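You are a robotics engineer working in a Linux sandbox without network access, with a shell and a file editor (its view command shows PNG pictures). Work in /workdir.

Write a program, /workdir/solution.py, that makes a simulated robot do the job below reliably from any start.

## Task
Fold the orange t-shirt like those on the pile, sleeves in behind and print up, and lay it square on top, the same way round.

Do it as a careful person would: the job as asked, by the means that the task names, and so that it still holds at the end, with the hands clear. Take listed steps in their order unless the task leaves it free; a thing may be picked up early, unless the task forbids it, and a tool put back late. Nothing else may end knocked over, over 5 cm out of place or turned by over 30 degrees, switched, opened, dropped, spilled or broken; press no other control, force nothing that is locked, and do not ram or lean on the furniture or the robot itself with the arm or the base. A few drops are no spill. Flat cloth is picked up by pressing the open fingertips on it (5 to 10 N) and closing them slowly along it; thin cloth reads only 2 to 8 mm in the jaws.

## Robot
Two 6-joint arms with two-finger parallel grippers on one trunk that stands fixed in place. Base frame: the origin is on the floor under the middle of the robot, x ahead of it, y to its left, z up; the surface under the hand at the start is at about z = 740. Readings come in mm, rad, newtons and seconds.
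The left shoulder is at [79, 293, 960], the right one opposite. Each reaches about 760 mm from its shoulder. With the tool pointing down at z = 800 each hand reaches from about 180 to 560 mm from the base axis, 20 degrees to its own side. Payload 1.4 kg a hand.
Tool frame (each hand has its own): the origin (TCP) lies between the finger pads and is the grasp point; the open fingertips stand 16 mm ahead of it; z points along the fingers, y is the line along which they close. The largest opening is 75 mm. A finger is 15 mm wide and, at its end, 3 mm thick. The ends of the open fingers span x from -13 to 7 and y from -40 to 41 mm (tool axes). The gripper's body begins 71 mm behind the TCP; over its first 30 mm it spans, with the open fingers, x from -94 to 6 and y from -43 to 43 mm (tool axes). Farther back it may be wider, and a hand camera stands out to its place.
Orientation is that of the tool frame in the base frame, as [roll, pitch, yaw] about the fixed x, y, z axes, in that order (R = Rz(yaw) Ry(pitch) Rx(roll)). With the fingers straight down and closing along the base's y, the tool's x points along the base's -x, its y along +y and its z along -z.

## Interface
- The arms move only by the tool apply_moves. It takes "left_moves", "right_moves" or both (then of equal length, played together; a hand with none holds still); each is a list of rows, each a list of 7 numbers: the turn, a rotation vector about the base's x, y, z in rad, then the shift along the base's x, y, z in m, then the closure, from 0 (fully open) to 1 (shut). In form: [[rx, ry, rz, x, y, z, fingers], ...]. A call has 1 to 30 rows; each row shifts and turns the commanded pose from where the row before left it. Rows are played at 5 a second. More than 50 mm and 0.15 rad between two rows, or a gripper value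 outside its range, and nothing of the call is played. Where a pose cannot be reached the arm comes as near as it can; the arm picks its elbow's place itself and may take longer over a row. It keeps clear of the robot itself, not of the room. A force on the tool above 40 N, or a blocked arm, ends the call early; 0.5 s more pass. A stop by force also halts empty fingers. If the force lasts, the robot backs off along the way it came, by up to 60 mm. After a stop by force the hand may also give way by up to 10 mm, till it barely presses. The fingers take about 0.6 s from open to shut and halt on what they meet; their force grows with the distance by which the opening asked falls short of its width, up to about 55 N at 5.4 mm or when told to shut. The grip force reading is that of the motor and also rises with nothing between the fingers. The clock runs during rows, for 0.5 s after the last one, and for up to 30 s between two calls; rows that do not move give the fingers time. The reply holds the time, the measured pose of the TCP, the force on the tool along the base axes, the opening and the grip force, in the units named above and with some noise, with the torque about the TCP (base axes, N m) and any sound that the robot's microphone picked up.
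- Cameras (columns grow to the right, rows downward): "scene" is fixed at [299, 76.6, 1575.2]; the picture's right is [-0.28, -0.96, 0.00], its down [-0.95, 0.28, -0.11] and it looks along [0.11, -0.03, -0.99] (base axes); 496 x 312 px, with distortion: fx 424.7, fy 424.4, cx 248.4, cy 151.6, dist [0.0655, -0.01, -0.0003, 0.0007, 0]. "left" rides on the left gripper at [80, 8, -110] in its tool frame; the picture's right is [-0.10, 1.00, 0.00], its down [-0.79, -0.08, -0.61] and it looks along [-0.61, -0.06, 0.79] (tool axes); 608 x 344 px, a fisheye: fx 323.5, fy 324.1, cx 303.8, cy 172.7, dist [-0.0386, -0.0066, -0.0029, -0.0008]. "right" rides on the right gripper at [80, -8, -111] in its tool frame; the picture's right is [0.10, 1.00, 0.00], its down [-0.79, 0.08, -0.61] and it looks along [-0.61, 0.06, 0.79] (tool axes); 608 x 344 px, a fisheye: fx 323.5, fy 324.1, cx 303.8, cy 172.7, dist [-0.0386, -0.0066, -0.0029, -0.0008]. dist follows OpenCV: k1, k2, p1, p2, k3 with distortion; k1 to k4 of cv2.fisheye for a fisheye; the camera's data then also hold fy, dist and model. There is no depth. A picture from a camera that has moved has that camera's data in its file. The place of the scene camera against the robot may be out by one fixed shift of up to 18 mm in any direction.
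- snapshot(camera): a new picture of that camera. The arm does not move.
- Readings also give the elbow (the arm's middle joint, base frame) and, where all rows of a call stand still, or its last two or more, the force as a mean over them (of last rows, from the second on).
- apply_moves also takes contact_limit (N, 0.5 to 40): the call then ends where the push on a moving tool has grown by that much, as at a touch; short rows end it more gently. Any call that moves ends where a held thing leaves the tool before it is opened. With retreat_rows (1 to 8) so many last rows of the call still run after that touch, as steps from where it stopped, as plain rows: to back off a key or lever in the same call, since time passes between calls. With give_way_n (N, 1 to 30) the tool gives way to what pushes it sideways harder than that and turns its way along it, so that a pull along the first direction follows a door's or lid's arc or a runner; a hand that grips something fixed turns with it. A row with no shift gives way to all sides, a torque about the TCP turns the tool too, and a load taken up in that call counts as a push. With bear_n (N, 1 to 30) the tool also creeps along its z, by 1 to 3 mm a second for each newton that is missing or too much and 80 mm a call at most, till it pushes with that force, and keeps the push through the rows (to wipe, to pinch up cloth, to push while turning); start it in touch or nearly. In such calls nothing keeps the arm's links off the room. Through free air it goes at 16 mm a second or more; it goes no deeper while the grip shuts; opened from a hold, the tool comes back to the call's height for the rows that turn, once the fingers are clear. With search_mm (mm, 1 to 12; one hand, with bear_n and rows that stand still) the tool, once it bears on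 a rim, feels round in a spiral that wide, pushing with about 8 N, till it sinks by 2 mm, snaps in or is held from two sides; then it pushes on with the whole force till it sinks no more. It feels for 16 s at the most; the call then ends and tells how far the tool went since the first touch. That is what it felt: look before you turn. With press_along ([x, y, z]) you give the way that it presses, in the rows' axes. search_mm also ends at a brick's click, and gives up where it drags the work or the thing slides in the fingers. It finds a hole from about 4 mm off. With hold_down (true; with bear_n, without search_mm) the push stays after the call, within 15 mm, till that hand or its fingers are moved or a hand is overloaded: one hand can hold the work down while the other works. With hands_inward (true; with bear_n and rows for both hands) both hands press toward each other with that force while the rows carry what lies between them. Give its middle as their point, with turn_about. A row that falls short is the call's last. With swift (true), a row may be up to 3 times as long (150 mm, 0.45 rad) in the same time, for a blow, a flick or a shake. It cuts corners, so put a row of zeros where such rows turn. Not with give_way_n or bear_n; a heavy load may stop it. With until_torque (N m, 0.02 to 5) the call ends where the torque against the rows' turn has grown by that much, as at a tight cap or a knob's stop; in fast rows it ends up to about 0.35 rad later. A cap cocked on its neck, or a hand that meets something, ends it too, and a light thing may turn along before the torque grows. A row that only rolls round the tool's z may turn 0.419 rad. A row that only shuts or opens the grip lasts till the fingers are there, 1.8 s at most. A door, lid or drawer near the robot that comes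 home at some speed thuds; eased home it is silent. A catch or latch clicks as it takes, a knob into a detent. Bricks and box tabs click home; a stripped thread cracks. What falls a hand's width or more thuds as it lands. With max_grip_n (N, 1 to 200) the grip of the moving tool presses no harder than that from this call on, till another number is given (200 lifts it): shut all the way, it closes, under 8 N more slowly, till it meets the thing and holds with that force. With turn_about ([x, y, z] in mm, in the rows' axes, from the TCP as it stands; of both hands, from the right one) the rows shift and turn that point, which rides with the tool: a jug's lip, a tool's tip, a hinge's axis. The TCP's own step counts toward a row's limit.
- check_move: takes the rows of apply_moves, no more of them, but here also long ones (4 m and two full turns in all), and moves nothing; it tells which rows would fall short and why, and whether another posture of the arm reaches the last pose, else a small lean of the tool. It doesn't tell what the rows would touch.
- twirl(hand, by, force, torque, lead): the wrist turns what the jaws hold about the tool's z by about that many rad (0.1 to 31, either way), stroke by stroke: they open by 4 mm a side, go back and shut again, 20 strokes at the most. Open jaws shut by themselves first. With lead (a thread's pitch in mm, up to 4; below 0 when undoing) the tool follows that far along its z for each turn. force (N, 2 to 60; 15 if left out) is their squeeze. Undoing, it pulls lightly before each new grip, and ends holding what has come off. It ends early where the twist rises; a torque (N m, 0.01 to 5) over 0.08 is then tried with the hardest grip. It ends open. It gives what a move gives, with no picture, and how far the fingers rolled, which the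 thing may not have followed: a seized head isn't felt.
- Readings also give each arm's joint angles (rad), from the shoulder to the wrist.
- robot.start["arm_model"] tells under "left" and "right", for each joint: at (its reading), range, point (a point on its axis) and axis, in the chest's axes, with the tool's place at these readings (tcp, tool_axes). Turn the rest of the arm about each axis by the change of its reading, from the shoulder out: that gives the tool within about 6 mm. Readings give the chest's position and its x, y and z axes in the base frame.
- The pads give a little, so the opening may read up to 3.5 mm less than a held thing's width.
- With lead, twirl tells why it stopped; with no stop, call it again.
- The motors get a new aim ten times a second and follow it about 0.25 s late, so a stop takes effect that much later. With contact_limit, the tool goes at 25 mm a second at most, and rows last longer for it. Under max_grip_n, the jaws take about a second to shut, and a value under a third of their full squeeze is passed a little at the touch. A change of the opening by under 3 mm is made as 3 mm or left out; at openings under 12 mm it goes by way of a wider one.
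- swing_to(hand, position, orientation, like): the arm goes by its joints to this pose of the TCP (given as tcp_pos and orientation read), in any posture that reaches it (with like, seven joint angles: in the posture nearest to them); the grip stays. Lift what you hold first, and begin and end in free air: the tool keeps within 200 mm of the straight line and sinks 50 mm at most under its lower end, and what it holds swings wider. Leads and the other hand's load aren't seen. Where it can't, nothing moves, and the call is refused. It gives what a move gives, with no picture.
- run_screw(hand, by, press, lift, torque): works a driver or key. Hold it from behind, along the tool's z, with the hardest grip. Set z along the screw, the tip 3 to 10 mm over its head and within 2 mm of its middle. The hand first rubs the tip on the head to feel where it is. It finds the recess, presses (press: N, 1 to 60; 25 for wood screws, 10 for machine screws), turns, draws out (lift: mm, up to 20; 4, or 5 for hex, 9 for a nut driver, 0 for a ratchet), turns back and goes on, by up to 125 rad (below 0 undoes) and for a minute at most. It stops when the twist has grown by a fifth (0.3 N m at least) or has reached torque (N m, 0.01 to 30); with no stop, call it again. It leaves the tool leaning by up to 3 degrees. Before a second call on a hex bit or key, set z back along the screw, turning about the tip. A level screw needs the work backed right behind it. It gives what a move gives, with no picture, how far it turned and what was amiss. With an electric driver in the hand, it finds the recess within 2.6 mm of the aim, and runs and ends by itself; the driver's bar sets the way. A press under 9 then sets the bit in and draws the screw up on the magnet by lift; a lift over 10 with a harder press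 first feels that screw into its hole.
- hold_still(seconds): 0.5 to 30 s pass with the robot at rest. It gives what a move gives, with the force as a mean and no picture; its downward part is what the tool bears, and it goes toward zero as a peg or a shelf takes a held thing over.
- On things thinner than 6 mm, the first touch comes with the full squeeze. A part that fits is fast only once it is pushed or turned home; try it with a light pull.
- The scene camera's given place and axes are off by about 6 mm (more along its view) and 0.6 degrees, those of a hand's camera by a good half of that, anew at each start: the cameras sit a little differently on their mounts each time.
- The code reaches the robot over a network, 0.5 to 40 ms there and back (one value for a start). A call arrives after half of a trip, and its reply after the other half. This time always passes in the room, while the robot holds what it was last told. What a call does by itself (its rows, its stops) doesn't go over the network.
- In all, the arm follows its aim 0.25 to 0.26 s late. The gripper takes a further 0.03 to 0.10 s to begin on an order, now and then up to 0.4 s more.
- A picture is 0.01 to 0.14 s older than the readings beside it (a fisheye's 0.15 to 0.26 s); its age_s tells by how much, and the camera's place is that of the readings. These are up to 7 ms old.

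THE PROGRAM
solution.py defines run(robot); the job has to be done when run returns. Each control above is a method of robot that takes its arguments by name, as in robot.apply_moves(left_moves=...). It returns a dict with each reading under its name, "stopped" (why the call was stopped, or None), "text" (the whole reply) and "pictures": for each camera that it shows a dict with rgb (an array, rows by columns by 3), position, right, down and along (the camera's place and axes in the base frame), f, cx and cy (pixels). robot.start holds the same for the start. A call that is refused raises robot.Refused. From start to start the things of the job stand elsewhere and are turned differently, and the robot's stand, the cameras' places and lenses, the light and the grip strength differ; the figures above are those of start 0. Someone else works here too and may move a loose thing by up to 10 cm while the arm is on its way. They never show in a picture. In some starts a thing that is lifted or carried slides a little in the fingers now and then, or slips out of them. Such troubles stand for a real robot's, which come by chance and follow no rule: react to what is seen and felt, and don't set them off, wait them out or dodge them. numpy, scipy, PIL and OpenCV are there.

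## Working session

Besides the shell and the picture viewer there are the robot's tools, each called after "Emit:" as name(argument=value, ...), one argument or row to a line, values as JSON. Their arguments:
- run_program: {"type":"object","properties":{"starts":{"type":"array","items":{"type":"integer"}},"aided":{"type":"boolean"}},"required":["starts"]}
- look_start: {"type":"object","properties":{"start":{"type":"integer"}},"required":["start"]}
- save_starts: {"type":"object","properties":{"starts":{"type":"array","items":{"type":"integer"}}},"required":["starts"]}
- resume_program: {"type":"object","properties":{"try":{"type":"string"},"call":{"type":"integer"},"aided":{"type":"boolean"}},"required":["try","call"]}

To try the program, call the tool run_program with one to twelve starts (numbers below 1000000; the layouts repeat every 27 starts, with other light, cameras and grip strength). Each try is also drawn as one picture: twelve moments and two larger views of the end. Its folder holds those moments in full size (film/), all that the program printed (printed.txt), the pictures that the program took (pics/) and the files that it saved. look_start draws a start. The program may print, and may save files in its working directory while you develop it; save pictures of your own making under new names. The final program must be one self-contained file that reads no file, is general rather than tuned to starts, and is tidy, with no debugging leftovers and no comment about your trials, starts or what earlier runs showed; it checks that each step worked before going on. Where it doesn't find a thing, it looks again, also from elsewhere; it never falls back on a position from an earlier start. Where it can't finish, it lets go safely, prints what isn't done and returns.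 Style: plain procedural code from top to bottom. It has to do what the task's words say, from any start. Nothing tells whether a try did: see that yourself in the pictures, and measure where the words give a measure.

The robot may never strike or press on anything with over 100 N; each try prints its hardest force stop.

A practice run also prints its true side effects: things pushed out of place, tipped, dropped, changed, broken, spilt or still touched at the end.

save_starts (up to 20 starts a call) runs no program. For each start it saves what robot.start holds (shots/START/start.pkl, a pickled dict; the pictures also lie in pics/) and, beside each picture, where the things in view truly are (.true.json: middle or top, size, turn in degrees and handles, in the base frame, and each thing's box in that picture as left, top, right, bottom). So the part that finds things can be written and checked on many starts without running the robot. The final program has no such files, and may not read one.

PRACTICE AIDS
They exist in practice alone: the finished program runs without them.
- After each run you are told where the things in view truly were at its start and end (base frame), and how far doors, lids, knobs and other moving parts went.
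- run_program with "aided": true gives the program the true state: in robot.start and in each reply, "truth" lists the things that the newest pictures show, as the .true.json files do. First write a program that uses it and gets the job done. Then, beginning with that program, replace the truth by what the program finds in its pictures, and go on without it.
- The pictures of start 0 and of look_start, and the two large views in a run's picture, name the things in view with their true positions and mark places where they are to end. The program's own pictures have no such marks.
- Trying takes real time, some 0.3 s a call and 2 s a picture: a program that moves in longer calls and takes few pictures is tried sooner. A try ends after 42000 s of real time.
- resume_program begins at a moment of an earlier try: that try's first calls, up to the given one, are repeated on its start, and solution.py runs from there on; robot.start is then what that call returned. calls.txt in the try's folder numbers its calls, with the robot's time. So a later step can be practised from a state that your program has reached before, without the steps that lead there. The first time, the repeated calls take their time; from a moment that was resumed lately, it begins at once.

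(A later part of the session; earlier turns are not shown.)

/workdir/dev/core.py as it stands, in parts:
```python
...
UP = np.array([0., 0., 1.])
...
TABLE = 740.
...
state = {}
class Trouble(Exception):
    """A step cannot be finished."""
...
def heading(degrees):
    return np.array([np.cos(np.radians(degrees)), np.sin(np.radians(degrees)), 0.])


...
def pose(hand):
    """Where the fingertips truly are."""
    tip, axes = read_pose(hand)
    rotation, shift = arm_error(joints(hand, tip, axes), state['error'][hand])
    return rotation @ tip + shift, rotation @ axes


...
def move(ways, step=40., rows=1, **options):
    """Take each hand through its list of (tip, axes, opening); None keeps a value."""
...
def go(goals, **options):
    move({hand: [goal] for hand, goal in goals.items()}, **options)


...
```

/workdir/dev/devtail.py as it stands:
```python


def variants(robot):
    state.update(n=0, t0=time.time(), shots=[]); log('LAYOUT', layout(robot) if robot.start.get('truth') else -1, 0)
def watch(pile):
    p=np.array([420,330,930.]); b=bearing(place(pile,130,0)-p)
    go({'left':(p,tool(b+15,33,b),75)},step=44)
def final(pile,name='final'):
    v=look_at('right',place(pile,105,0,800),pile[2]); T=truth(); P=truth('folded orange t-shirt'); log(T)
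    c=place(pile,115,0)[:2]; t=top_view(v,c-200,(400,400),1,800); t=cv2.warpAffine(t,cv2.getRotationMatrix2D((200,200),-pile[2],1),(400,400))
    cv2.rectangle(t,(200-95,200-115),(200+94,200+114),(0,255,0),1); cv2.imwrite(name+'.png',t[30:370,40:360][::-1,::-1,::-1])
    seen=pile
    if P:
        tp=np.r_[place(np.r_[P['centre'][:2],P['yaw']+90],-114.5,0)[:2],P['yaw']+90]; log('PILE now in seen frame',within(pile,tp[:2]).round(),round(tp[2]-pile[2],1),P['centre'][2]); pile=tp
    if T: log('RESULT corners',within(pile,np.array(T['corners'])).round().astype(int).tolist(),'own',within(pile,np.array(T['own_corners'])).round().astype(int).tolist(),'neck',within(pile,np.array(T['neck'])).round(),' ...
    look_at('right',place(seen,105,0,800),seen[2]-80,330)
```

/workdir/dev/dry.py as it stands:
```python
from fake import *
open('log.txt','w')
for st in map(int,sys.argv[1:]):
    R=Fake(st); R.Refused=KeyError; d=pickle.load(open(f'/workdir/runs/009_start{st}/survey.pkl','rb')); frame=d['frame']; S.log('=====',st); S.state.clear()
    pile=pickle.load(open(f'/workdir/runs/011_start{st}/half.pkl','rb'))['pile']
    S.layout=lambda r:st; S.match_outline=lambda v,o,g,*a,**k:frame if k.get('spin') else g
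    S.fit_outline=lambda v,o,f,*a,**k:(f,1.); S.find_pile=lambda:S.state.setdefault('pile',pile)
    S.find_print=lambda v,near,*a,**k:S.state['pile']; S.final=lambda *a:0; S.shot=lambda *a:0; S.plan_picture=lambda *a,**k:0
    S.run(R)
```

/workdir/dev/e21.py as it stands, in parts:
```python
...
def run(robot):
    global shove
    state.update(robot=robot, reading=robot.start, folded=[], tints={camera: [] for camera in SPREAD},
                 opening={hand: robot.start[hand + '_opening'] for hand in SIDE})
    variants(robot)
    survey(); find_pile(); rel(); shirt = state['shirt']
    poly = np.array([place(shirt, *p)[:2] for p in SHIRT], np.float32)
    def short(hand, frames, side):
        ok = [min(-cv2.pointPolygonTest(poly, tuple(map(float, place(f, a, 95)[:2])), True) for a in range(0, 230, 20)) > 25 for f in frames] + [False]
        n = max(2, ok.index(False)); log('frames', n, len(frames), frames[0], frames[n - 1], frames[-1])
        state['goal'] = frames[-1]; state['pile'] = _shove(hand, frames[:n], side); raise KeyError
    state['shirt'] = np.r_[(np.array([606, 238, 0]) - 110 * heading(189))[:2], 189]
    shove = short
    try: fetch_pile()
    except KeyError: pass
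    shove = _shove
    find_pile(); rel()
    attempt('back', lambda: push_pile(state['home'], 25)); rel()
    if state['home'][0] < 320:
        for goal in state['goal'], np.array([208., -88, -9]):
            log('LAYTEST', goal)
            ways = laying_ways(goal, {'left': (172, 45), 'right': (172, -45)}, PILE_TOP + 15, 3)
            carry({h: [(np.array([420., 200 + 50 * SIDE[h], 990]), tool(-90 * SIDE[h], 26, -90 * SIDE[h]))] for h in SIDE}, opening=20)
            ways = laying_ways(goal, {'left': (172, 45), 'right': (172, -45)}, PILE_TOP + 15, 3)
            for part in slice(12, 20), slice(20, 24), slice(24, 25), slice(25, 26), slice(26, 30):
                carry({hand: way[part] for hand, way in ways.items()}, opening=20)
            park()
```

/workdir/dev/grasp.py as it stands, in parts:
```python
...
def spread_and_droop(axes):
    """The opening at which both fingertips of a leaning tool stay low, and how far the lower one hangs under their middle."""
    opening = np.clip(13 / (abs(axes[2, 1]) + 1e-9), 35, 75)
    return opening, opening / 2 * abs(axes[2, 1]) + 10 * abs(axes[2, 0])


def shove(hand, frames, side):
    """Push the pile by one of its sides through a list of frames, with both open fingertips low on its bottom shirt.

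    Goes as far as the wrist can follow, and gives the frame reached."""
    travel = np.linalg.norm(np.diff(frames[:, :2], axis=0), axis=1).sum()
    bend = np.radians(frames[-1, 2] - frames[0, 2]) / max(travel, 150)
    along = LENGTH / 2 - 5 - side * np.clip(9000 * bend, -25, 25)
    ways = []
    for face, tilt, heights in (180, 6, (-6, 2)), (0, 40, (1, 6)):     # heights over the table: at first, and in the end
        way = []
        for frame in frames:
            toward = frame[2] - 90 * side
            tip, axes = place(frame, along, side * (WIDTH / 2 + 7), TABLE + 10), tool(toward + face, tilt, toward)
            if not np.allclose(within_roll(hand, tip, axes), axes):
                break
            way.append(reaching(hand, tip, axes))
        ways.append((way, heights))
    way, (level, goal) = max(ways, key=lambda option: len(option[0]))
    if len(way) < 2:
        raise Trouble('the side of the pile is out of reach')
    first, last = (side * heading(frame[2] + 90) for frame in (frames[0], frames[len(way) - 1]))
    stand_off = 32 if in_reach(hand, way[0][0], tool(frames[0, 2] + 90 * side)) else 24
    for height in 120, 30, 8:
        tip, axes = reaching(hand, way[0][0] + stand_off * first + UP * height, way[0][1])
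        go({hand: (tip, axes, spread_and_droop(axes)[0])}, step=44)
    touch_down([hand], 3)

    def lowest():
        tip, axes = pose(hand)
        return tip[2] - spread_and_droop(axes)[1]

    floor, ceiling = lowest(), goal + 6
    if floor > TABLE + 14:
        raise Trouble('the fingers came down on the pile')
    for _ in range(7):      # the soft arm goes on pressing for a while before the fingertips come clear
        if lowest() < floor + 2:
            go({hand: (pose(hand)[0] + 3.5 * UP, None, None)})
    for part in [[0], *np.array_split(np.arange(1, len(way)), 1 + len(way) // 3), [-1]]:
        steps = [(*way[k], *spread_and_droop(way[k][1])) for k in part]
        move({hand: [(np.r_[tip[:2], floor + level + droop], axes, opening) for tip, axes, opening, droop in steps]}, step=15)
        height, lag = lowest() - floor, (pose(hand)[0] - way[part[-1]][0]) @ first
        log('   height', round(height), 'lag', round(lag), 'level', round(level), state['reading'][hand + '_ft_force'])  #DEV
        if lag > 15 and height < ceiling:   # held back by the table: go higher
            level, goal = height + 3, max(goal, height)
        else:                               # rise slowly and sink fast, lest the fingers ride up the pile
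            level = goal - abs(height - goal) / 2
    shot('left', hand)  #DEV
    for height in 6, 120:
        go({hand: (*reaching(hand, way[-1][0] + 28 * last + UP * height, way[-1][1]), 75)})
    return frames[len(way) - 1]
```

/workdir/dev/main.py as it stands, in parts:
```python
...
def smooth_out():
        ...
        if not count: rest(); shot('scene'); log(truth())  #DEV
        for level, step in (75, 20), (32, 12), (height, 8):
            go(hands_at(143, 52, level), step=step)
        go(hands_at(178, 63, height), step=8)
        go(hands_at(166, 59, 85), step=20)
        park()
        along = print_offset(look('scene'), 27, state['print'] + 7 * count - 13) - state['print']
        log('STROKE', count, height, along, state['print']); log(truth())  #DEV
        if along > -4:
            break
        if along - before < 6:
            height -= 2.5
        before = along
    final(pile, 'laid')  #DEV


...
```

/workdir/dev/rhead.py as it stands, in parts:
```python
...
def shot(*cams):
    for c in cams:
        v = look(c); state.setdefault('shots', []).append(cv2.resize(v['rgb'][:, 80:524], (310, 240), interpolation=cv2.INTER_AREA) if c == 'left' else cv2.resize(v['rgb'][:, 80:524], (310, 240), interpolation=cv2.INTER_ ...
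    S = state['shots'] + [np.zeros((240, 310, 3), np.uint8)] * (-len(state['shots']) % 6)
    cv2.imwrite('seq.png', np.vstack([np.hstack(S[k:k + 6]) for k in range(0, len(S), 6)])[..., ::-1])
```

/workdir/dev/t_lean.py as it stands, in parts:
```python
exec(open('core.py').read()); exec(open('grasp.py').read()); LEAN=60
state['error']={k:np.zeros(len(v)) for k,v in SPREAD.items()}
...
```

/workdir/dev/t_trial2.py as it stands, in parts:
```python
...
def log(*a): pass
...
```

Emit:
run_program(
  starts=[14,16,20,22,23,24,25,518,513,516,520,522],
  aided=true,
)

```text
start 14: the program ran to its end; ended at 117 s after 109 calls; force stops 0; side effects: none; picture: runs/054_start14/film.png
truly, at the start (base frame, mm): orange t-shirt middle [477.0, 59.0, 742.0], its own corners (two of the hem, then the upper outer ends) [[273.0, -141.0, 742.0], [223.0, 189.0, 742.0], [552.0, 326.0, 743.0], [629.0, -173.0, 743.0]], the middle of its top edge [677.0, 90.0, 742.0], 100% lying open; folded orange t-shirt middle [509.0, -385.0, 771.0], turned -59.0 degrees; folded orange t-shirt middle [515.0, -380.0, 750.0], turned -62.0 degrees
truly, at the end (base frame, mm): orange t-shirt middle [477.0, 59.0, 742.0], its own corners (two of the hem, then the upper outer ends) [[273.0, -141.0, 742.0], [223.0, 189.0, 742.0], [552.0, 326.0, 743.0], [629.0, -173.0, 743.0]], the middle of its top edge [677.0, 90.0, 742.0], 100% lying open; folded orange t-shirt middle [513.0, -390.0, 771.0], turned -63.0 degrees; folded orange t-shirt middle [520.0, -388.0, 750.0], turned -64.0 degrees

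start 16: the program ran to its end; ended at 107 s after 99 calls; force stops 0; side effects: none; picture: runs/054_start16/film.png
truly, at the start (base frame, mm): orange t-shirt middle [455.0, -103.0, 742.0], its own corners (two of the hem, then the upper outer ends) [[219.0, -264.0, 742.0], [228.0, 69.0, 742.0], [577.0, 146.0, 743.0], [563.0, -358.0, 743.0]], the middle of its top edge [658.0, -108.0, 742.0], 100% lying open; folded orange t-shirt middle [421.0, -566.0, 771.0], turned -67.0 degrees; folded orange t-shirt middle [429.0, -559.0, 750.0], turned -69.0 degrees
truly, at the end (base frame, mm): orange t-shirt middle [455.0, -103.0, 742.0], its own corners (two of the hem, then the upper outer ends) [[219.0, -264.0, 742.0], [228.0, 69.0, 742.0], [577.0, 146.0, 743.0], [563.0, -358.0, 743.0]], the middle of its top edge [658.0, -108.0, 742.0], 100% lying open; folded orange t-shirt middle [425.0, -561.0, 771.0], turned -69.0 degrees; folded orange t-shirt middle [436.0, -559.0, 750.0], turned -70.0 degrees

start 20: the program ran to its end; ended at 104 s after 104 calls; force stops 0; side effects: none; picture: runs/054_start20/film.png
truly, at the start (base frame, mm): orange t-shirt middle [451.0, -31.0, 742.0], its own corners (two of the hem, then the upper outer ends) [[255.0, -238.0, 742.0], [192.0, 89.0, 742.0], [515.0, 238.0, 743.0], [611.0, -257.0, 743.0]], the middle of its top edge [650.0, 7.0, 742.0], 100% lying open; folded orange t-shirt middle [424.0, -462.0, 771.0], turned -114.0 degrees; folded orange t-shirt middle [434.0, -458.0, 750.0], turned -116.0 degrees
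truly, at the end (base frame, mm): orange t-shirt middle [451.0, -31.0, 742.0], its own corners (two of the hem, then the upper outer ends) [[255.0, -238.0, 742.0], [192.0, 89.0, 742.0], [515.0, 238.0, 742.0], [611.0, -257.0, 742.0]], the middle of its top edge [650.0, 7.0, 742.0], 100% lying open; folded orange t-shirt middle [422.0, -460.0, 771.0], turned -114.0 degrees; folded orange t-shirt middle [429.0, -460.0, 750.0], turned -116.0 degrees

start 22: the program ran to its end; ended at 151 s after 115 calls; force stops 0; side effects: none; picture: runs/054_start22/film.png
truly, at the start (base frame, mm): orange t-shirt middle [496.0, 85.0, 742.0], its own corners (two of the hem, then the upper outer ends) [[266.0, -83.0, 742.0], [263.0, 250.0, 742.0], [609.0, 338.0, 743.0], [613.0, -167.0, 743.0]], the middle of its top edge [699.0, 86.0, 742.0], 100% lying open; folded orange t-shirt middle [301.0, -274.0, 771.0], turned -95.0 degrees; folded orange t-shirt middle [311.0, -276.0, 750.0], turned -98.0 degrees
truly, at the end (base frame, mm): orange t-shirt middle [496.0, 85.0, 742.0], its own corners (two of the hem, then the upper outer ends) [[266.0, -83.0, 742.0], [263.0, 250.0, 742.0], [609.0, 338.0, 742.0], [613.0, -167.0, 742.0]], the middle of its top edge [699.0, 86.0, 742.0], 100% lying open; folded orange t-shirt middle [304.0, -267.0, 771.0], turned -97.0 degrees; folded orange t-shirt middle [310.0, -273.0, 750.0], turned -98.0 degrees

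start 23: the program ran to its end; ended at 126 s after 119 calls; force stops 1, the hardest at 40 N; side effects: none; picture: runs/054_start23/film.png
truly, at the start (base frame, mm): orange t-shirt middle [506.0, -62.0, 742.0], its own corners (two of the hem, then the upper outer ends) [[246.0, -180.0, 742.0], [312.0, 146.0, 742.0], [668.0, 163.0, 743.0], [569.0, -332.0, 743.0]], the middle of its top edge [705.0, -102.0, 742.0], 100% lying open; folded orange t-shirt middle [534.0, -561.0, 771.0], turned -72.0 degrees
truly, at the end (base frame, mm): orange t-shirt middle [506.0, -62.0, 742.0], its own corners (two of the hem, then the upper outer ends) [[246.0, -180.0, 742.0], [312.0, 146.0, 742.0], [668.0, 163.0, 743.0], [569.0, -332.0, 743.0]], the middle of its top edge [705.0, -102.0, 742.0], 100% lying open; folded orange t-shirt middle [545.0, -542.0, 771.0], turned -76.0 degrees; folded orange t-shirt middle [547.0, -528.0, 750.0], turned -74.0 degrees
While pushing the pile: a move was stopped (stopped in row 4 (right hand): the force on the tool passed its limit at 40 N (the readings are from after the stop); the commanded pose is now the measured one)

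start 24: the program ran to its end; ended at 118 s after 112 calls; force stops 0; side effects: none; picture: runs/054_start24/film.png
truly, at the start (base frame, mm): orange t-shirt middle [520.0, -32.0, 742.0], its own corners (two of the hem, then the upper outer ends) [[335.0, -249.0, 742.0], [255.0, 74.0, 742.0], [571.0, 240.0, 743.0], [692.0, -250.0, 743.0]], the middle of its top edge [717.0, 16.0, 742.0], 100% lying open; folded orange t-shirt middle [492.0, -534.0, 771.0], turned -106.0 degrees; folded orange t-shirt middle [501.0, -533.0, 750.0], turned -109.0 degrees
truly, at the end (base frame, mm): orange t-shirt middle [520.0, -32.0, 742.0], its own corners (two of the hem, then the upper outer ends) [[335.0, -249.0, 742.0], [255.0, 74.0, 742.0], [571.0, 240.0, 743.0], [692.0, -250.0, 743.0]], the middle of its top edge [717.0, 16.0, 742.0], 100% lying open; folded orange t-shirt middle [493.0, -532.0, 771.0], turned -107.0 degrees; folded orange t-shirt middle [503.0, -538.0, 750.0], turned -108.0 degrees

start 25: the program ran to its end; ended at 114 s after 112 calls; force stops 0; side effects: none; picture: runs/054_start25/film.png
truly, at the start (base frame, mm): orange t-shirt middle [443.0, -156.0, 742.0], its own corners (two of the hem, then the upper outer ends) [[200.0, -306.0, 742.0], [224.0, 26.0, 742.0], [575.0, 87.0, 743.0], [540.0, -416.0, 743.0]], the middle of its top edge [645.0, -171.0, 742.0], 100% lying open; folded orange t-shirt middle [346.0, -600.0, 771.0], turned -77.0 degrees; folded orange t-shirt middle [356.0, -588.0, 750.0], turned -79.0 degrees
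truly, at the end (base frame, mm): orange t-shirt middle [443.0, -156.0, 742.0], its own corners (two of the hem, then the upper outer ends) [[200.0, -306.0, 742.0], [224.0, 26.0, 742.0], [575.0, 87.0, 743.0], [540.0, -416.0, 743.0]], the middle of its top edge [645.0, -171.0, 742.0], 100% lying open; folded orange t-shirt middle [348.0, -589.0, 771.0], turned -79.0 degrees; folded orange t-shirt middle [357.0, -582.0, 750.0], turned -80.0 degrees

start 518: the program ran to its end; ended at 137 s after 129 calls; force stops 0; side effects: none; picture: runs/054_start518/film.png
truly, at the start (base frame, mm): orange t-shirt middle [528.0, -52.0, 742.0], its own corners (two of the hem, then the upper outer ends) [[305.0, -229.0, 742.0], [289.0, 104.0, 742.0], [631.0, 206.0, 743.0], [655.0, -298.0, 743.0]], the middle of its top edge [731.0, -42.0, 742.0], 100% lying open; folded orange t-shirt middle [410.0, -559.0, 771.0], turned -75.0 degrees; folded orange t-shirt middle [420.0, -547.0, 750.0], turned -78.0 degrees
truly, at the end (base frame, mm): orange t-shirt middle [474.0, -160.0, 742.0], its own corners (two of the hem, then the upper outer ends) [[315.0, -397.0, 742.0], [199.0, -85.0, 742.0], [495.0, 116.0, 743.0], [669.0, -356.0, 741.0]], the middle of its top edge [664.0, -90.0, 742.0], 100% lying open; folded orange t-shirt middle [410.0, -557.0, 771.0], turned -78.0 degrees; folded orange t-shirt middle [419.0, -548.0, 750.0], turned -78.0 degrees

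start 513: the program ran to its end; ended at 104 s after 104 calls; force stops 0; side effects: none; picture: runs/054_start513/film.png
truly, at the start (base frame, mm): orange t-shirt middle [529.0, -1.0, 742.0], its own corners (two of the hem, then the upper outer ends) [[313.0, -188.0, 742.0], [284.0, 144.0, 742.0], [621.0, 260.0, 743.0], [666.0, -243.0, 743.0]], the middle of its top edge [731.0, 17.0, 742.0], 100% lying open; folded orange t-shirt middle [452.0, -438.0, 771.0], turned -90.0 degrees; folded orange t-shirt middle [462.0, -435.0, 750.0], turned -93.0 degrees
truly, at the end (base frame, mm): orange t-shirt middle [529.0, -1.0, 742.0], its own corners (two of the hem, then the upper outer ends) [[313.0, -188.0, 742.0], [284.0, 144.0, 742.0], [621.0, 260.0, 743.0], [666.0, -243.0, 743.0]], the middle of its top edge [731.0, 17.0, 742.0], 100% lying open; folded orange t-shirt middle [452.0, -434.0, 771.0], turned -90.0 degrees; folded orange t-shirt middle [462.0, -436.0, 750.0], turned -91.0 degrees

start 516: the program ran to its end; ended at 69 s after 72 calls; force stops 0; side effects: none; picture: runs/054_start516/film.png
truly, at the start (base frame, mm): orange t-shirt middle [475.0, -42.0, 742.0], its own corners (two of the hem, then the upper outer ends) [[223.0, -175.0, 742.0], [268.0, 155.0, 742.0], [623.0, 193.0, 743.0], [554.0, -307.0, 743.0]], the middle of its top edge [676.0, -69.0, 742.0], 100% lying open; folded orange t-shirt middle [448.0, -455.0, 771.0], turned -102.0 degrees; folded orange t-shirt middle [458.0, -456.0, 750.0], turned -105.0 degrees
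truly, at the end (base frame, mm): orange t-shirt middle [475.0, -42.0, 742.0], its own corners (two of the hem, then the upper outer ends) [[223.0, -175.0, 742.0], [268.0, 155.0, 742.0], [623.0, 193.0, 743.0], [554.0, -307.0, 743.0]], the middle of its top edge [676.0, -69.0, 742.0], 100% lying open; folded orange t-shirt middle [448.0, -433.0, 771.0], turned -98.0 degrees; folded orange t-shirt middle [458.0, -439.0, 750.0], turned -101.0 degrees

start 520: the program ran to its end; ended at 103 s after 102 calls; force stops 0; side effects: none; picture: runs/054_start520/film.png
truly, at the start (base frame, mm): orange t-shirt middle [524.0, 19.0, 742.0], its own corners (two of the hem, then the upper outer ends) [[275.0, -120.0, 742.0], [313.0, 211.0, 742.0], [667.0, 257.0, 743.0], [610.0, -244.0, 743.0]], the middle of its top edge [726.0, -3.0, 742.0], 100% lying open; folded orange t-shirt middle [420.0, -398.0, 771.0], turned -101.0 degrees; folded orange t-shirt middle [430.0, -400.0, 750.0], turned -103.0 degrees
truly, at the end (base frame, mm): orange t-shirt middle [524.0, 19.0, 742.0], its own corners (two of the hem, then the upper outer ends) [[275.0, -120.0, 742.0], [313.0, 211.0, 742.0], [667.0, 257.0, 743.0], [610.0, -244.0, 743.0]], the middle of its top edge [726.0, -3.0, 742.0], 100% lying open; folded orange t-shirt middle [417.0, -398.0, 771.0], turned -100.0 degrees; folded orange t-shirt middle [425.0, -406.0, 750.0], turned -103.0 degrees

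start 522: the program ran to its end; ended at 108 s after 100 calls; force stops 0; side effects: none; picture: runs/054_start522/film.png
truly, at the start (base frame, mm): orange t-shirt middle [486.0, 3.0, 742.0], its own corners (two of the hem, then the upper outer ends) [[311.0, -223.0, 742.0], [217.0, 97.0, 742.0], [524.0, 277.0, 743.0], [668.0, -207.0, 743.0]], the middle of its top edge [680.0, 60.0, 742.0], 100% lying open; folded orange t-shirt middle [433.0, -415.0, 771.0], turned -73.0 degrees; folded orange t-shirt middle [442.0, -404.0, 750.0], turned -76.0 degrees
truly, at the end (base frame, mm): orange t-shirt middle [477.0, -108.0, 742.0], its own corners (two of the hem, then the upper outer ends) [[347.0, -352.0, 742.0], [197.0, -72.0, 742.0], [457.0, 168.0, 742.0], [695.0, -277.0, 742.0]], the middle of its top edge [655.0, -13.0, 742.0], 100% lying open; folded orange t-shirt middle [425.0, -423.0, 771.0], turned -74.0 degrees; folded orange t-shirt middle [435.0, -417.0, 750.0], turned -75.0 degrees
```

```bash
cd /workdir; for s in 14 16 20 22 23 24 25 518 513 516 520 522; do echo "== $s"; grep -E "^(PILE|fetch|TROUBLE|PIECES|frames|   height|   !!)" runs/054_start$s/log.txt | cut -c1-150 | awk '/^   height/{printf "%s/%s ", $2,$4; h=1; next} {if(h)print ""; h=0; print}'; done; grep -A12 LAYTEST runs/054_start22/log.txt | cut -c1-190
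```

```text
== 14
PIECES [([515, -380, 750], 28), ([509, -385, 771], 31)]
fetch -5 [ 510.8 -392.8   30.7] [   3.3  376.  -126.7   23. ]
PILE error 20 -298 7.7
frames 6 15 [ 412.4 -451.3   30.7] [ 357.4 -353.6   28. ] [ 270.6 -171.5   23. ]
1/1 8/11 -2/1 -1/20 -2/-8 
PIECES [([464, -286, 750], 28), ([455, -285, 771], 30)]
PILE error 6 114 -0.4
4/0 5/3 10/2 9/-8 9/-7 
PILE error 3 -6 -3.0
PIECES [([520, -388, 750], 26), ([513, -390, 771], 27)]
== 16
PIECES [([429, -559, 750], 21), ([421, -566, 771], 23)]
fetch -5 [ 431.3 -574.    23.6] [  32.   371.5 -106.2   -9. ]
PILE error 132 -453 32.6
frames 6 22 [ 326.3 -619.7   23.6] [ 283.2 -498.2   15.6] [258.4 -88.3  -9. ]
1/18 1/-5 5/0 -1/12 -1/-5 
PIECES [([395, -454, 750], 16), ([384, -457, 771], 18)]
PILE error 6 116 -4.9
5/0 5/3 2/2 3/2 6/-2 
PILE error 6 2 -1.2
PIECES [([436, -559, 750], 20), ([425, -561, 771], 21)]
== 20
PIECES [([434, -458, 750], -26), ([424, -462, 771], -24)]
fetch -5 [ 426.9 -464.2  -23.3] [  48.3  404.7 -135.    31. ]
PILE error -151 -294 -54.3
frames 5 16 [ 321.7 -418.9  -23.3] [ 337.1 -361.9   -7.9] [ 306.5 -193.9   31. ]
1/8 1/-2 4/0 3/0 
PIECES [([453, -382, 750], -6), ([443, -376, 771], -4)]
PILE error -17 85 20.0
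0/9 3/-2 3/1 2/1 2/-2 
PILE error -2 1 -0.2
PIECES [([429, -460, 750], -26), ([422, -460, 771], -24)]
== 22
PIECES [([311, -276, 750], -8), ([301, -274, 771], -5)]
fetch -5 [ 300.3 -272.7   -5.2] [ 150.5  342.3 -118.8  -17. ]
PILE error 5 -159 11.8
frames 3 9 [ 186.2 -262.3   -5.2] [ 195.  -208.   -12.9] [232.8 -85.4 -17. ]
0/12 0/12 -1/-6 -1/-8 
PIECES [([321, -229, 750], -13), ([316, -223, 771], -12)]
PILE error 8 49 -5.8
-1/6 -1/1 0/-1 0/-1 
PILE error 1 4 -2.1
PIECES [([310, -273, 750], -8), ([304, -267, 771], -7)]
   !! left hand OOR: row 4 (row 4: the arm would meet the other arm; short by 19.0 mm and 0.0 rad)
== 23
PIECES [([543, -550, 750], 15), ([534, -561, 771], 18)]
fetch -5 [ 547.3 -561.3   17.3] [  -4.4  403.  -121.6   19. ]
PILE error -7 -463 -1.7
frames 5 22 [ 438.  -595.5   17.3] [ 411.7 -512.    17.7] [ 294.7 -158.9   19. ]
1/13 -1/3 -2/-3 -2/-6 
PIECES [([523, -469, 750], 18), ([515, -464, 771], 17)]
PILE error 3 98 0.5
9/-1 12/4 15/2 
   !! stopped in row 4 (right hand): the force on the tool passed its limit at 40 N (the readings are from after the stop); the commanded pose is now 
TROUBLE a move was stopped (stopped in row 4 (right hand): the force on the tool passed its limit at 40 N (the readings are from after the stop); the 
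PILE error 10 21 -1.5
PIECES [([547, -528, 750], 16), ([545, -542, 771], 14)]
== 24
PIECES [([501, -533, 750], -19), ([492, -534, 771], -16)]
fetch -5 [ 490.8 -534.   -15.5] [  50.   403.1 -133.2   29. ]
PILE error -118 -393 -44.5
frames 8 20 [ 380.5 -503.5  -15.5] [ 383.9 -401.     8.8] [ 303.  -188.7   29. ]
2/6 1/3 3/2 3/-3 2/-2 
PIECES [([515, -375, 750], 10), ([502, -381, 771], 12)]
PILE error -34 144 28.3
2/3 4/2 1/1 0/1 2/-1 2/-1 
PILE error 1 1 0.0
PIECES [([503, -538, 750], -18), ([493, -532, 771], -17)]
== 25
PIECES [([356, -588, 750], 11), ([346, -600, 771], 13)]
fetch -5 [ 343.5 -601.7   12.7] [  35.9  380.8 -102.7   -7. ]
PILE error 24 -500 19.7
frames 6 23 [ 231.9 -626.9   12.7] [ 216.6 -491.1    0.7] [267.2 -88.8  -7. ]
3/6 0/23 -2/-7 -3/-5 -3/-8 
PIECES [([345, -480, 750], 1), ([336, -482, 771], 2)]
PILE error 15 115 -10.0
2/1 4/0 5/1 7/1 8/-2 
PILE error 6 6 -0.6
PIECES [([357, -582, 750], 10), ([348, -589, 771], 11)]
== 518
PIECES [([420, -547, 750], 12), ([410, -559, 771], 15)]
fetch -5 [ 411.1 -565.9   14.4] [  18.3  381.  -102.7   -7. ]
PILE error 86 -456 21.4
frames 11 22 [ 300.2 -594.4   14.4] [ 261.1 -355.3    4.2] [267.3 -88.8  -7. ]
1/7 5/2 0/21 -1/-4 -1/-3 -1/-5 
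PIECES [([385, -339, 750], 3), ([375, -343, 771], 3)]
PILE error 13 226 -10.3
0/5 0/1 0/0 1/0 1/-1 
PILE error -4 76 -3.3
5/0 7/1 9/2 9/0 9/-2 
PILE error -2 1 -1.9
PIECES [([419, -548, 750], 12), ([410, -557, 771], 12)]
== 513
PIECES [([462, -435, 750], -3), ([452, -438, 771], 0)]
fetch -5 [ 448.  -436.2    0.8] [  11.   403.5 -115.9   15. ]
PILE error -40 -321 -14.2
frames 6 16 [ 333.5 -437.8    0.8] [ 328.  -339.5    5.6] [ 292.9 -145.5   15. ]
2/17 1/4 1/1 1/-5 1/-4 
PIECES [([450, -322, 750], 7), ([439, -328, 771], 8)]
PILE error -15 107 8.4
1/6 2/3 1/-1 1/-2 1/-1 
PILE error 0 1 0.5
PIECES [([462, -436, 750], -1), ([452, -434, 771], 0)]
== 516
PIECES [([458, -456, 750], -15), ([448, -455, 771], -12)]
fetch -5 [ 436.  -461.   -12.2] [  29.9  404.4 -126.7   23. ]
PILE error -102 -320 -35.2
frames 2 16 [ 324.1 -436.8  -12.2] [ 327.4 -419.7   -9.7] [ 299.  -171.5   23. ]
1/16 0/0 0/-4 
PIECES [([458, -439, 750], -11), ([448, -433, 771], -8)]
PILE error -5 20 4.7
PIECES [([458, -439, 750], -11), ([448, -433, 771], -8)]
== 520
PIECES [([430, -400, 750], -13), ([420, -398, 771], -11)]
fetch -5 [ 417.1 -405.   -10.5] [  27.2  405.8 -115.9   15. ]
PILE error -64 -282 -25.5
frames 4 15 [ 304.6 -384.   -10.5] [ 311.4 -333.4   -5. ] [ 295.2 -145.5   15. ]
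1/6 1/3 1/3 1/-4 
PIECES [([432, -339, 750], -3), ([422, -336, 771], -1)]
PILE error -9 61 10.2
1/7 1/-2 3/-2 2/-1 
PILE error -3 -1 0.6
PIECES [([425, -406, 750], -13), ([417, -398, 771], -10)]
== 522
PIECES [([442, -404, 750], 14), ([433, -415, 771], 17)]
fetch -5 [ 428.3 -424.8   17.4] [ 16.9 374.2 -91.5   1. ]
PILE error 48 -334 16.4
frames 6 17 [ 319.1 -459.1   17.4] [ 289.3 -346.9   12.3] [259.8 -93.5   1. ]
1/12 1/5 0/-1 -1/-3 0/-5 
PIECES [([412, -309, 750], 14), ([402, -316, 771], 15)]
PILE error 3 106 -1.8
0/5 0/0 0/1 1/0 1/0 
PILE error -8 -6 -0.7
PIECES [([435, -417, 750], 15), ([425, -423, 771], 16)]
LAYTEST [232.8 -85.4 -17. ]
 c102 run t=122/514 |l [418 252 990] e=[-2  2  0] re=1 tilt=25 op=19.9 |r [427 142 995] e=[ 7 -8  5] re=1 tilt=44 op=19.9
 c103 run t=125/521 |l [ 278   60 1017] e=[-8  7  4] re=2 tilt=26 op=19.7 |r [ 264  -48 1000] e=[ -6  -7 -13] re=5 tilt=22 op=19.9
 c104 run t=126/526 |l [ 247  -44 1025] e=[-1 -1 12] re=2 tilt=28 op=19.7 |r [ 222 -142 1007] e=[  0 -12  -6] re=4 tilt=23 op=19.7
 c105 run t=127/528 |l [249 -45 993] e=[ 0 -2  8] re=1 tilt=27 op=20.2 |r [ 216 -143  975] e=[ -6 -14 -10] re=4 tilt=22 op=19.4
 c106 run t=128/531 |l [314 -67 918] e=[-3 -3 10] re=1 tilt=27 op=20.4 |r [ 284 -159  900] e=[-7 -9 -8] re=2 tilt=24 op=19.4
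 c107 run t=130/536 |l [ 414 -102  838] e=[ 3 -9 13] re=1 tilt=27 op=20.4 |r [ 388 -184  820] e=[ 3 -5 -5] re=2 tilt=27 op=19.4
 c108 park t=135/548 |l [288 440 882] e=[  8   0 -48] re=4 tilt=4 op=74.9 |r [ 298 -388  964] e=[18 52 34] re=15 tilt=13 op=74.9
LAYTEST [208. -88.  -9.]
 c109 run t=139/558 |l [419 256 991] e=[-1  6  1] re=2 tilt=25 op=19.9 |r [422 143 998] e=[ 2 -7  8] re=2 tilt=43 op=19.9
 c110 run t=141/564 |l [ 262   59 1016] e=[-3  3  3] re=1 tilt=27 op=19.7 |r [ 251  -46 1000] e=[ -5  -5 -13] re=4 tilt=23 op=19.7
 c111 run t=143/568 |l [ 224  -34 1024] e=[ 6 10 11] re=3 tilt=29 op=20.2 |r [ 209 -136 1009] e=[ 5 -4 -4] re=2 tilt=24 op=19.7
   !! left hand OOR: row 4 (row 4: the arm would meet the other arm; short by 19.0 mm and 0.0 rad)
 c112 run t=144/571 |l [212 -40 994] e=[-6  4  9] re=2 tilt=26 op=20.4 |r [ 197 -149  979] e=[ -7 -16  -6] re=4 tilt=22 op=19.7
 c113 run t=145/574 |l [289 -49 908] e=[1 6 0] re=2 tilt=25 op=20.2 |r [ 265 -159  901] e=[ -9 -15  -7] re=3 tilt=23 op=19.7
 c114 run t=147/580 |l [394 -67 827] e=[9 3 2] re=1 tilt=25 op=20.4 |r [ 373 -165  819] e=[ 2 -5 -6] re=1 tilt=27 op=19.7
 c115 park t=151/591 |l [283 427 903] e=[  3 -13 -27] re=1 tilt=1 op=74.9 |r [ 296 -393  957] e=[16 47 27] re=13 tilt=12 op=74.9
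```

```bash
cd /workdir; for s in 23 14 518; do echo "== $s"; tac runs/054_start$s/log.txt | awk -v n=$([ $s = 518 ] && echo 2 || echo 2) '/^PILE error/{c++} {if(c==1)print}' | tac | grep -E "shove|touch_down|height|!!" | cut -c1-130; done; echo; grep -E "shove|touch_down|height|!!" runs/054_start14/log.txt | head -28 | cut -c1-130
```

```text
== 23
 c88 shove t=93/333 |r [ 471 -340  871] e=[-5  1  1] re=0 tilt=40 op=75.0
 c89 shove t=94/337 |r [ 481 -340  787] e=[5 1 7] re=1 tilt=40 op=75.0
 c90 shove t=95/340 |r [ 475 -339  756] e=[-1  1 -2] re=0 tilt=40 op=75.0
 c91 touch_down t=96/344 |r [ 474 -340  745] e=[ -1  -1 -11] re=0 tilt=40 op=75.0
 c92 touch_down t=98/349 |r [ 474 -340  745] e=[0 0 0] re=0 tilt=40 op=74.8
 c93 shove t=99/351 |r [ 474 -339  745] e=[ 0  1 -3] re=0 tilt=40 op=75.0
 c94 shove t=100/353 |r [ 474 -340  745] e=[ 0  0 -4] re=0 tilt=40 op=75.0
 c95 shove t=100/355 |r [ 475 -339  746] e=[ 0  1 -3] re=0 tilt=40 op=75.0
 c96 shove t=101/356 |r [ 473 -340  746] e=[-1 -1 -4] re=0 tilt=40 op=75.0
 c97 shove t=102/358 |r [ 472 -340  746] e=[-1  0 -3] re=0 tilt=40 op=75.0
 c98 shove t=102/359 |r [ 470 -340  747] e=[-2  0 -3] re=1 tilt=40 op=75.0
 c99 shove t=103/361 |r [ 470 -340  750] e=[-1  0  0] re=0 tilt=40 op=75.0
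 c100 shove t=104/363 |r [ 488 -371  754] e=[2 0 8] re=1 tilt=41 op=75.0
   height 9 lag -1 level 1 [-3.0, -0.8, 2.0]
 c101 shove t=106/369 |r [ 507 -394  758] e=[8 7 9] re=2 tilt=40 op=75.0
   height 12 lag 4 level 4 [-7.3, 1.7, 2.7]
 c102 shove t=107/375 |r [ 521 -427  761] e=[13  6 13] re=2 tilt=40 op=75.0
   height 15 lag 2 level 3 [-6.1, 3.8, 7.1]
 c103 shove t=108/381 |r [ 524 -446  762] e=[12 20 16] re=2 tilt=41 op=75.0
   !! stopped in row 4 (right hand): the force on the tool passed its limit at 40 N (the readings are from after the stop); the co
== 14
 c79 shove t=86/287 |r [ 381 -181  867] e=[-5 -2 -3] re=2 tilt=38 op=74.8
 c80 shove t=87/290 |r [ 390 -176  783] e=[5 3 3] re=1 tilt=40 op=74.8
 c81 shove t=88/291 |r [ 385 -179  758] e=[0 1 0] re=0 tilt=40 op=74.8
 c82 touch_down t=89/295 |r [ 385 -179  745] e=[  0   0 -13] re=0 tilt=40 op=74.8
 c83 touch_down t=91/298 |r [ 385 -178  745] e=[0 0 0] re=0 tilt=40 op=74.6
 c84 shove t=91/300 |r [ 385 -179  745] e=[ 0  0 -3] re=0 tilt=40 op=74.8
 c85 shove t=92/302 |r [ 385 -179  745] e=[ 0 -1 -3] re=0 tilt=40 op=74.8
 c86 shove t=93/304 |r [ 385 -179  745] e=[-1  0 -4] re=0 tilt=40 op=74.8
 c87 shove t=94/305 |r [ 384 -179  745] e=[ 0 -1 -3] re=0 tilt=40 op=74.8
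 c88 shove t=94/307 |r [ 382 -181  746] e=[-2 -2 -3] re=1 tilt=40 op=74.8
 c89 shove t=95/308 |r [ 381 -182  750] e=[-1 -1  0] re=0 tilt=41 op=74.8
 c90 shove t=96/311 |r [ 402 -206  748] e=[1 1 3] re=0 tilt=40 op=74.8
   height 4 lag 0 level 1 [2.7, 2.3, -1.5]
 c91 shove t=98/316 |r [ 419 -237  749] e=[-6  0  0] re=1 tilt=40 op=74.8
   height 5 lag 3 level 5 [-1.6, 0.9, -0.4]
 c92 shove t=99/321 |r [ 447 -266  755] e=[6 5 5] re=1 tilt=40 op=74.8
   height 10 lag 2 level 5 [-0.9, 1.0, 1.3]
 c93 shove t=100/327 |r [ 463 -312  755] e=[ 9 -4  6] re=2 tilt=42 op=74.8
   height 9 lag -8 level 4 [0.5, 3.0, 3.6]
 c94 shove t=101/329 |r [ 463 -311  754] e=[ 9 -3  6] re=2 tilt=42 op=74.6
   height 9 lag -7 level 4 [5.2, 3.4, 2.6]
 c97 shove t=102/334 |r [ 435 -290  745] e=[ -5  -6 -11] re=2 tilt=39 op=74.8
 c98 shove t=103/335 |r [ 428 -279  861] e=[-12   6  -9] re=3 tilt=38 op=74.8
== 518
 c101 shove t=110/720 |r [ 352 -362  869] e=[-2  2 -1] re=0 tilt=40 op=75.0
 c102 shove t=111/723 |r [ 358 -362  786] e=[4 2 6] re=0 tilt=40 op=75.0
 c103 shove t=112/726 |r [ 354 -363  757] e=[ 0  1 -1] re=0 tilt=40 op=75.0
 c104 touch_down t=113/758 |r [ 355 -364  744] e=[  1  -1 -13] re=0 tilt=40 op=75.0
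 c105 touch_down t=115/816 |r [ 356 -365  743] e=[ 1 -2 -1] re=1 tilt=41 op=75.0
 c106 shove t=116/835 |r [ 356 -365  744] e=[ 0  0 -3] re=0 tilt=41 op=75.0
 c107 shove t=116/852 |r [ 356 -365  744] e=[ 0  0 -3] re=0 tilt=41 op=75.0
 c108 shove t=117/874 |r [ 354 -365  745] e=[-2  0 -2] re=0 tilt=41 op=75.0
 c109 shove t=118/888 |r [ 352 -365  748] e=[-2  0 -1] re=0 tilt=41 op=75.0
 c110 shove t=119/906 |r [ 361 -395  748] e=[0 0 4] re=1 tilt=41 op=75.0
   height 5 lag 0 level 1 [0.6, 2.9, 1.4]
 c111 shove t=120/915 |r [ 364 -425  751] e=[4 2 2] re=1 tilt=40 op=75.0
   height 7 lag 1 level 6 [3.3, 4.1, 2.3]
 c112 shove t=122/919 |r [ 369 -455  753] e=[1 2 4] re=1 tilt=40 op=75.0
   height 9 lag 2 level 5 [-2.2, 4.3, 5.5]
 c113 shove t=122/921 |r [ 379 -469  753] e=[4 1 5] re=1 tilt=40 op=75.0
   height 9 lag 0 level 5 [-6.4, 7.5, 11.5]
 c114 shove t=123/924 |r [ 380 -471  753] e=[ 5 -1  6] re=1 tilt=41 op=74.7
   height 9 lag -2 level 4 [-6.3, 6.9, 13.1]
 c117 shove t=124/928 |r [ 360 -453  744] e=[ -7 -10 -12] re=2 tilt=39 op=75.0
 c118 shove t=125/930 |r [ 357 -436  858] e=[-11   8 -12] re=3 tilt=39 op=75.0

 c46 shove t=50/168 |r [ 561 -509  876] e=[-8 -5  6] re=1 tilt=22 op=47.9
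 c47 shove t=51/170 |r [ 571 -504  779] e=[ 3  0 -1] re=1 tilt=16 op=58.0
 c48 shove t=52/172 |r [ 575 -507  763] e=[ 6 -2  5] re=1 tilt=18 op=58.0
 c49 touch_down t=54/176 |r [ 574 -506  749] e=[ -1   0 -13] re=0 tilt=18 op=58.0
 c50 touch_down t=55/181 |r [ 574 -507  746] e=[ 0  0 -3] re=0 tilt=18 op=58.0
 c51 touch_down t=56/185 |r [ 574 -507  746] e=[0 0 0] re=0 tilt=18 op=58.0
 c52 shove t=57/187 |r [ 574 -507  747] e=[ 0  0 -3] re=0 tilt=18 op=58.0
 c53 shove t=58/190 |r [ 574 -506  747] e=[ 0  0 -4] re=0 tilt=18 op=58.0
 c54 shove t=59/193 |r [ 574 -507  747] e=[ 0  0 -3] re=0 tilt=18 op=58.0
 c55 shove t=60/196 |r [ 574 -507  747] e=[ 0  0 -3] re=0 tilt=18 op=58.0
 c56 shove t=60/199 |r [ 574 -507  747] e=[ 0  0 -3] re=0 tilt=18 op=58.0
 c57 shove t=61/201 |r [ 574 -506  747] e=[ 0  0 -3] re=0 tilt=18 op=58.0
 c58 shove t=62/203 |r [ 573 -506  747] e=[-1  0 -3] re=0 tilt=18 op=58.0
 c59 shove t=63/206 |r [ 555 -485  747] e=[-1 -1  7] re=0 tilt=12 op=74.8
   height 1 lag 1 level -6 [5.9, -4.0, -0.9]
 c60 shove t=64/212 |r [ 543 -455  750] e=[10 -7  7] re=3 tilt=7 op=74.8
   height 8 lag 11 level 2 [1.0, -1.7, 1.1]
 c61 shove t=66/221 |r [ 510 -412  737] e=[ 0 -1 -1] re=0 tilt=6 op=74.8
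   height -2 lag 1 level -1 [-6.2, 0.9, 4.8]
 c62 shove t=67/226 |r [ 510 -410  738] e=[ 11 -17  -1] re=3 tilt=4 op=74.8
   height -1 lag 20 level 0 [10.1, -7.4, 3.3]
 c63 shove t=68/231 |r [ 497 -386  738] e=[-3  7 -3] re=1 tilt=6 op=74.8
   height -2 lag -8 level 2 [8.5, -5.5, 3.2]
 c66 shove t=69/240 |r [ 494 -399  756] e=[-19  19   0] re=5 tilt=10 op=74.8
 c67 shove t=70/243 |r [ 514 -413  853] e=[  2   5 -17] re=2 tilt=5 op=74.8
 c79 shove t=86/287 |r [ 381 -181  867] e=[-5 -2 -3] re=2 tilt=38 op=74.8
 c80 shove t=87/290 |r [ 390 -176  783] e=[5 3 3] re=1 tilt=40 op=74.8
 c81 shove t=88/291 |r [ 385 -179  758] e=[0 1 0] re=0 tilt=40 op=74.8
```

```bash
cd /workdir/dev; python3 - <<'E'
s=open('grasp.py').read()
def rep(s,a,b):
    assert s.count(a)==1,(a,s.count(a)); return s.replace(a,b)
s=rep(s,"(180, 6, (-6, 2)), (0, 40, (1, 6))","(180, 6, (-5, 2)), (0, 40, (-1, 4))")
a=s.index("    floor, ceiling = lowest()"); b=s.index("    shot('left', hand)  #DEV")
s=s[:a]+'''    def glide(indices, level, back=0):
        steps = [(way[k][0] + back * outward[k], way[k][1], *spread_and_droop(way[k][1])) for k in indices]
        move({hand: [(np.r_[tip[:2], floor + level + droop], axes, opening) for tip, axes, opening, droop in steps]}, step=15)
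        log('   height', round(lowest() - floor), 'lag', round((pose(hand)[0] - way[indices[-1]][0]) @ outward[indices[-1]]), 'level', round(level), state['reading'][hand + '_ft_force'])  #DEV
        return lowest() - floor, (pose(hand)[0] - way[indices[-1]][0]) @ outward[indices[-1]]

    floor = lowest()
    if floor > TABLE + 14:
        raise Trouble('the fingers came down on the pile')
    for _ in range(7):      # the soft arm goes on pressing for a while before the fingertips come clear
        if lowest() < floor + 2:
            go({hand: (pose(hand)[0] + 3.5 * UP, None, None)})
    for part in [[0], *np.array_split(np.arange(1, len(way)), len(way) // 2)]:
        height, lag = glide(part, level)
        if height > goal + 4:       # about to ride up the bottom shirt: back off and come down
            height = glide(part[-1:], goal - 1, 20)[0]
            floor += np.clip(height - goal - 2, 0, 3)
        level = height + 4 if lag > 15 else min(goal, (goal + height) / 2)      # higher where the table holds them back
    glide([-1], level)
'''+s[b:]
s=rep(s,"    first, last = (side * heading(frame[2] + 90) for frame in (frames[0], frames[len(way) - 1]))\n","    outward = [side * heading(frame[2] + 90) for frame in frames[:len(way)]]\n")
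s=rep(s,"stand_off * first","stand_off * outward[0]")
s=rep(s,"28 * last","28 * outward[-1]")
open('grasp.py','w').write(s)
s=open('main.py').read()
s=rep(s,"if along > -4:","if along > -2:")
open('main.py','w').write(s)
s=open('e21.py').read()
s=s.replace("> 25 for f","> 62 for f"); s=s[:s.index("    if state['home'][0] < 320")]
open('e21.py','w').write(s)
E
sed -n '/^def shove/,$p' grasp.py; sh mk.sh core.py grasp.py main.py devtail.py rhead.py; python3 dry.py 0 1 3 4 6 7 8 9 10 11 12 13 | sort | uniq -c; grep -c '??' ../tmp/dry/log.txt; grep -n TROUBLE ../tmp/dry/log.txt | head; sh mk.sh core.py grasp.py main.py devtail.py rhead.py e21.py
```

```text
def shove(hand, frames, side):
    """Push the pile by one of its sides through a list of frames, with both open fingertips low on its bottom shirt.

    Goes as far as the wrist can follow, and gives the frame reached."""
    travel = np.linalg.norm(np.diff(frames[:, :2], axis=0), axis=1).sum()
    bend = np.radians(frames[-1, 2] - frames[0, 2]) / max(travel, 150)
    along = LENGTH / 2 - 5 - side * np.clip(9000 * bend, -25, 25)
    ways = []
    for face, tilt, heights in (180, 6, (-5, 2)), (0, 40, (-1, 4)):     # heights over the table: at first, and in the end
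        way = []
        for frame in frames:
            toward = frame[2] - 90 * side
            tip, axes = place(frame, along, side * (WIDTH / 2 + 7), TABLE + 10), tool(toward + face, tilt, toward)
            if not np.allclose(within_roll(hand, tip, axes), axes):
                break
            way.append(reaching(hand, tip, axes))
        ways.append((way, heights))
    way, (level, goal) = max(ways, key=lambda option: len(option[0]))
    if len(way) < 2:
        raise Trouble('the side of the pile is out of reach')
    outward = [side * heading(frame[2] + 90) for frame in frames[:len(way)]]
    stand_off = 32 if in_reach(hand, way[0][0], tool(frames[0, 2] + 90 * side)) else 24
    for height in 120, 30, 8:
        tip, axes = reaching(hand, way[0][0] + stand_off * outward[0] + UP * height, way[0][1])
        go({hand: (tip, axes, spread_and_droop(axes)[0])}, step=44)
    touch_down([hand], 3)

    def lowest():
        tip, axes = pose(hand)
        return tip[2] - spread_and_droop(axes)[1]

    def glide(indices, level, back=0):
        steps = [(way[k][0] + back * outward[k], way[k][1], *spread_and_droop(way[k][1])) for k in indices]
        move({hand: [(np.r_[tip[:2], floor + level + droop], axes, opening) for tip, axes, opening, droop in steps]}, step=15)
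        log('   height', round(lowest() - floor), 'lag', round((pose(hand)[0] - way[indices[-1]][0]) @ outward[indices[-1]]), 'level', round(level), state['reading'][hand + '_ft_force'])  #DEV
        return lowest() - floor, (pose(hand)[0] - way[indices[-1]][0]) @ outward[indices[-1]]

    floor = lowest()
    if floor > TABLE + 14:
        raise Trouble('the fingers came down on the pile')
    for _ in range(7):      # the soft arm goes on pressing for a while before the fingertips come clear
        if lowest() < floor + 2:
            go({hand: (pose(hand)[0] + 3.5 * UP, None, None)})
    for part in [[0], *np.array_split(np.arange(1, len(way)), len(way) // 2)]:
        height, lag = glide(part, level)
        if height > goal + 4:       # about to ride up the bottom shirt: back off and come down
            height = glide(part[-1:], goal - 1, 20)[0]
            floor += np.clip(height - goal - 2, 0, 3)
        level = height + 4 if lag > 15 else min(goal, (goal + height) / 2)      # higher where the table holds them back
    glide([-1], level)
    shot('left', hand)  #DEV
    for height in 6, 120:
        go({hand: (*reaching(hand, way[-1][0] + 28 * outward[-1] + UP * height, way[-1][1]), 75)})
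    return frames[len(way) - 1]
     12 The shirt lies folded on the pile.
19
```

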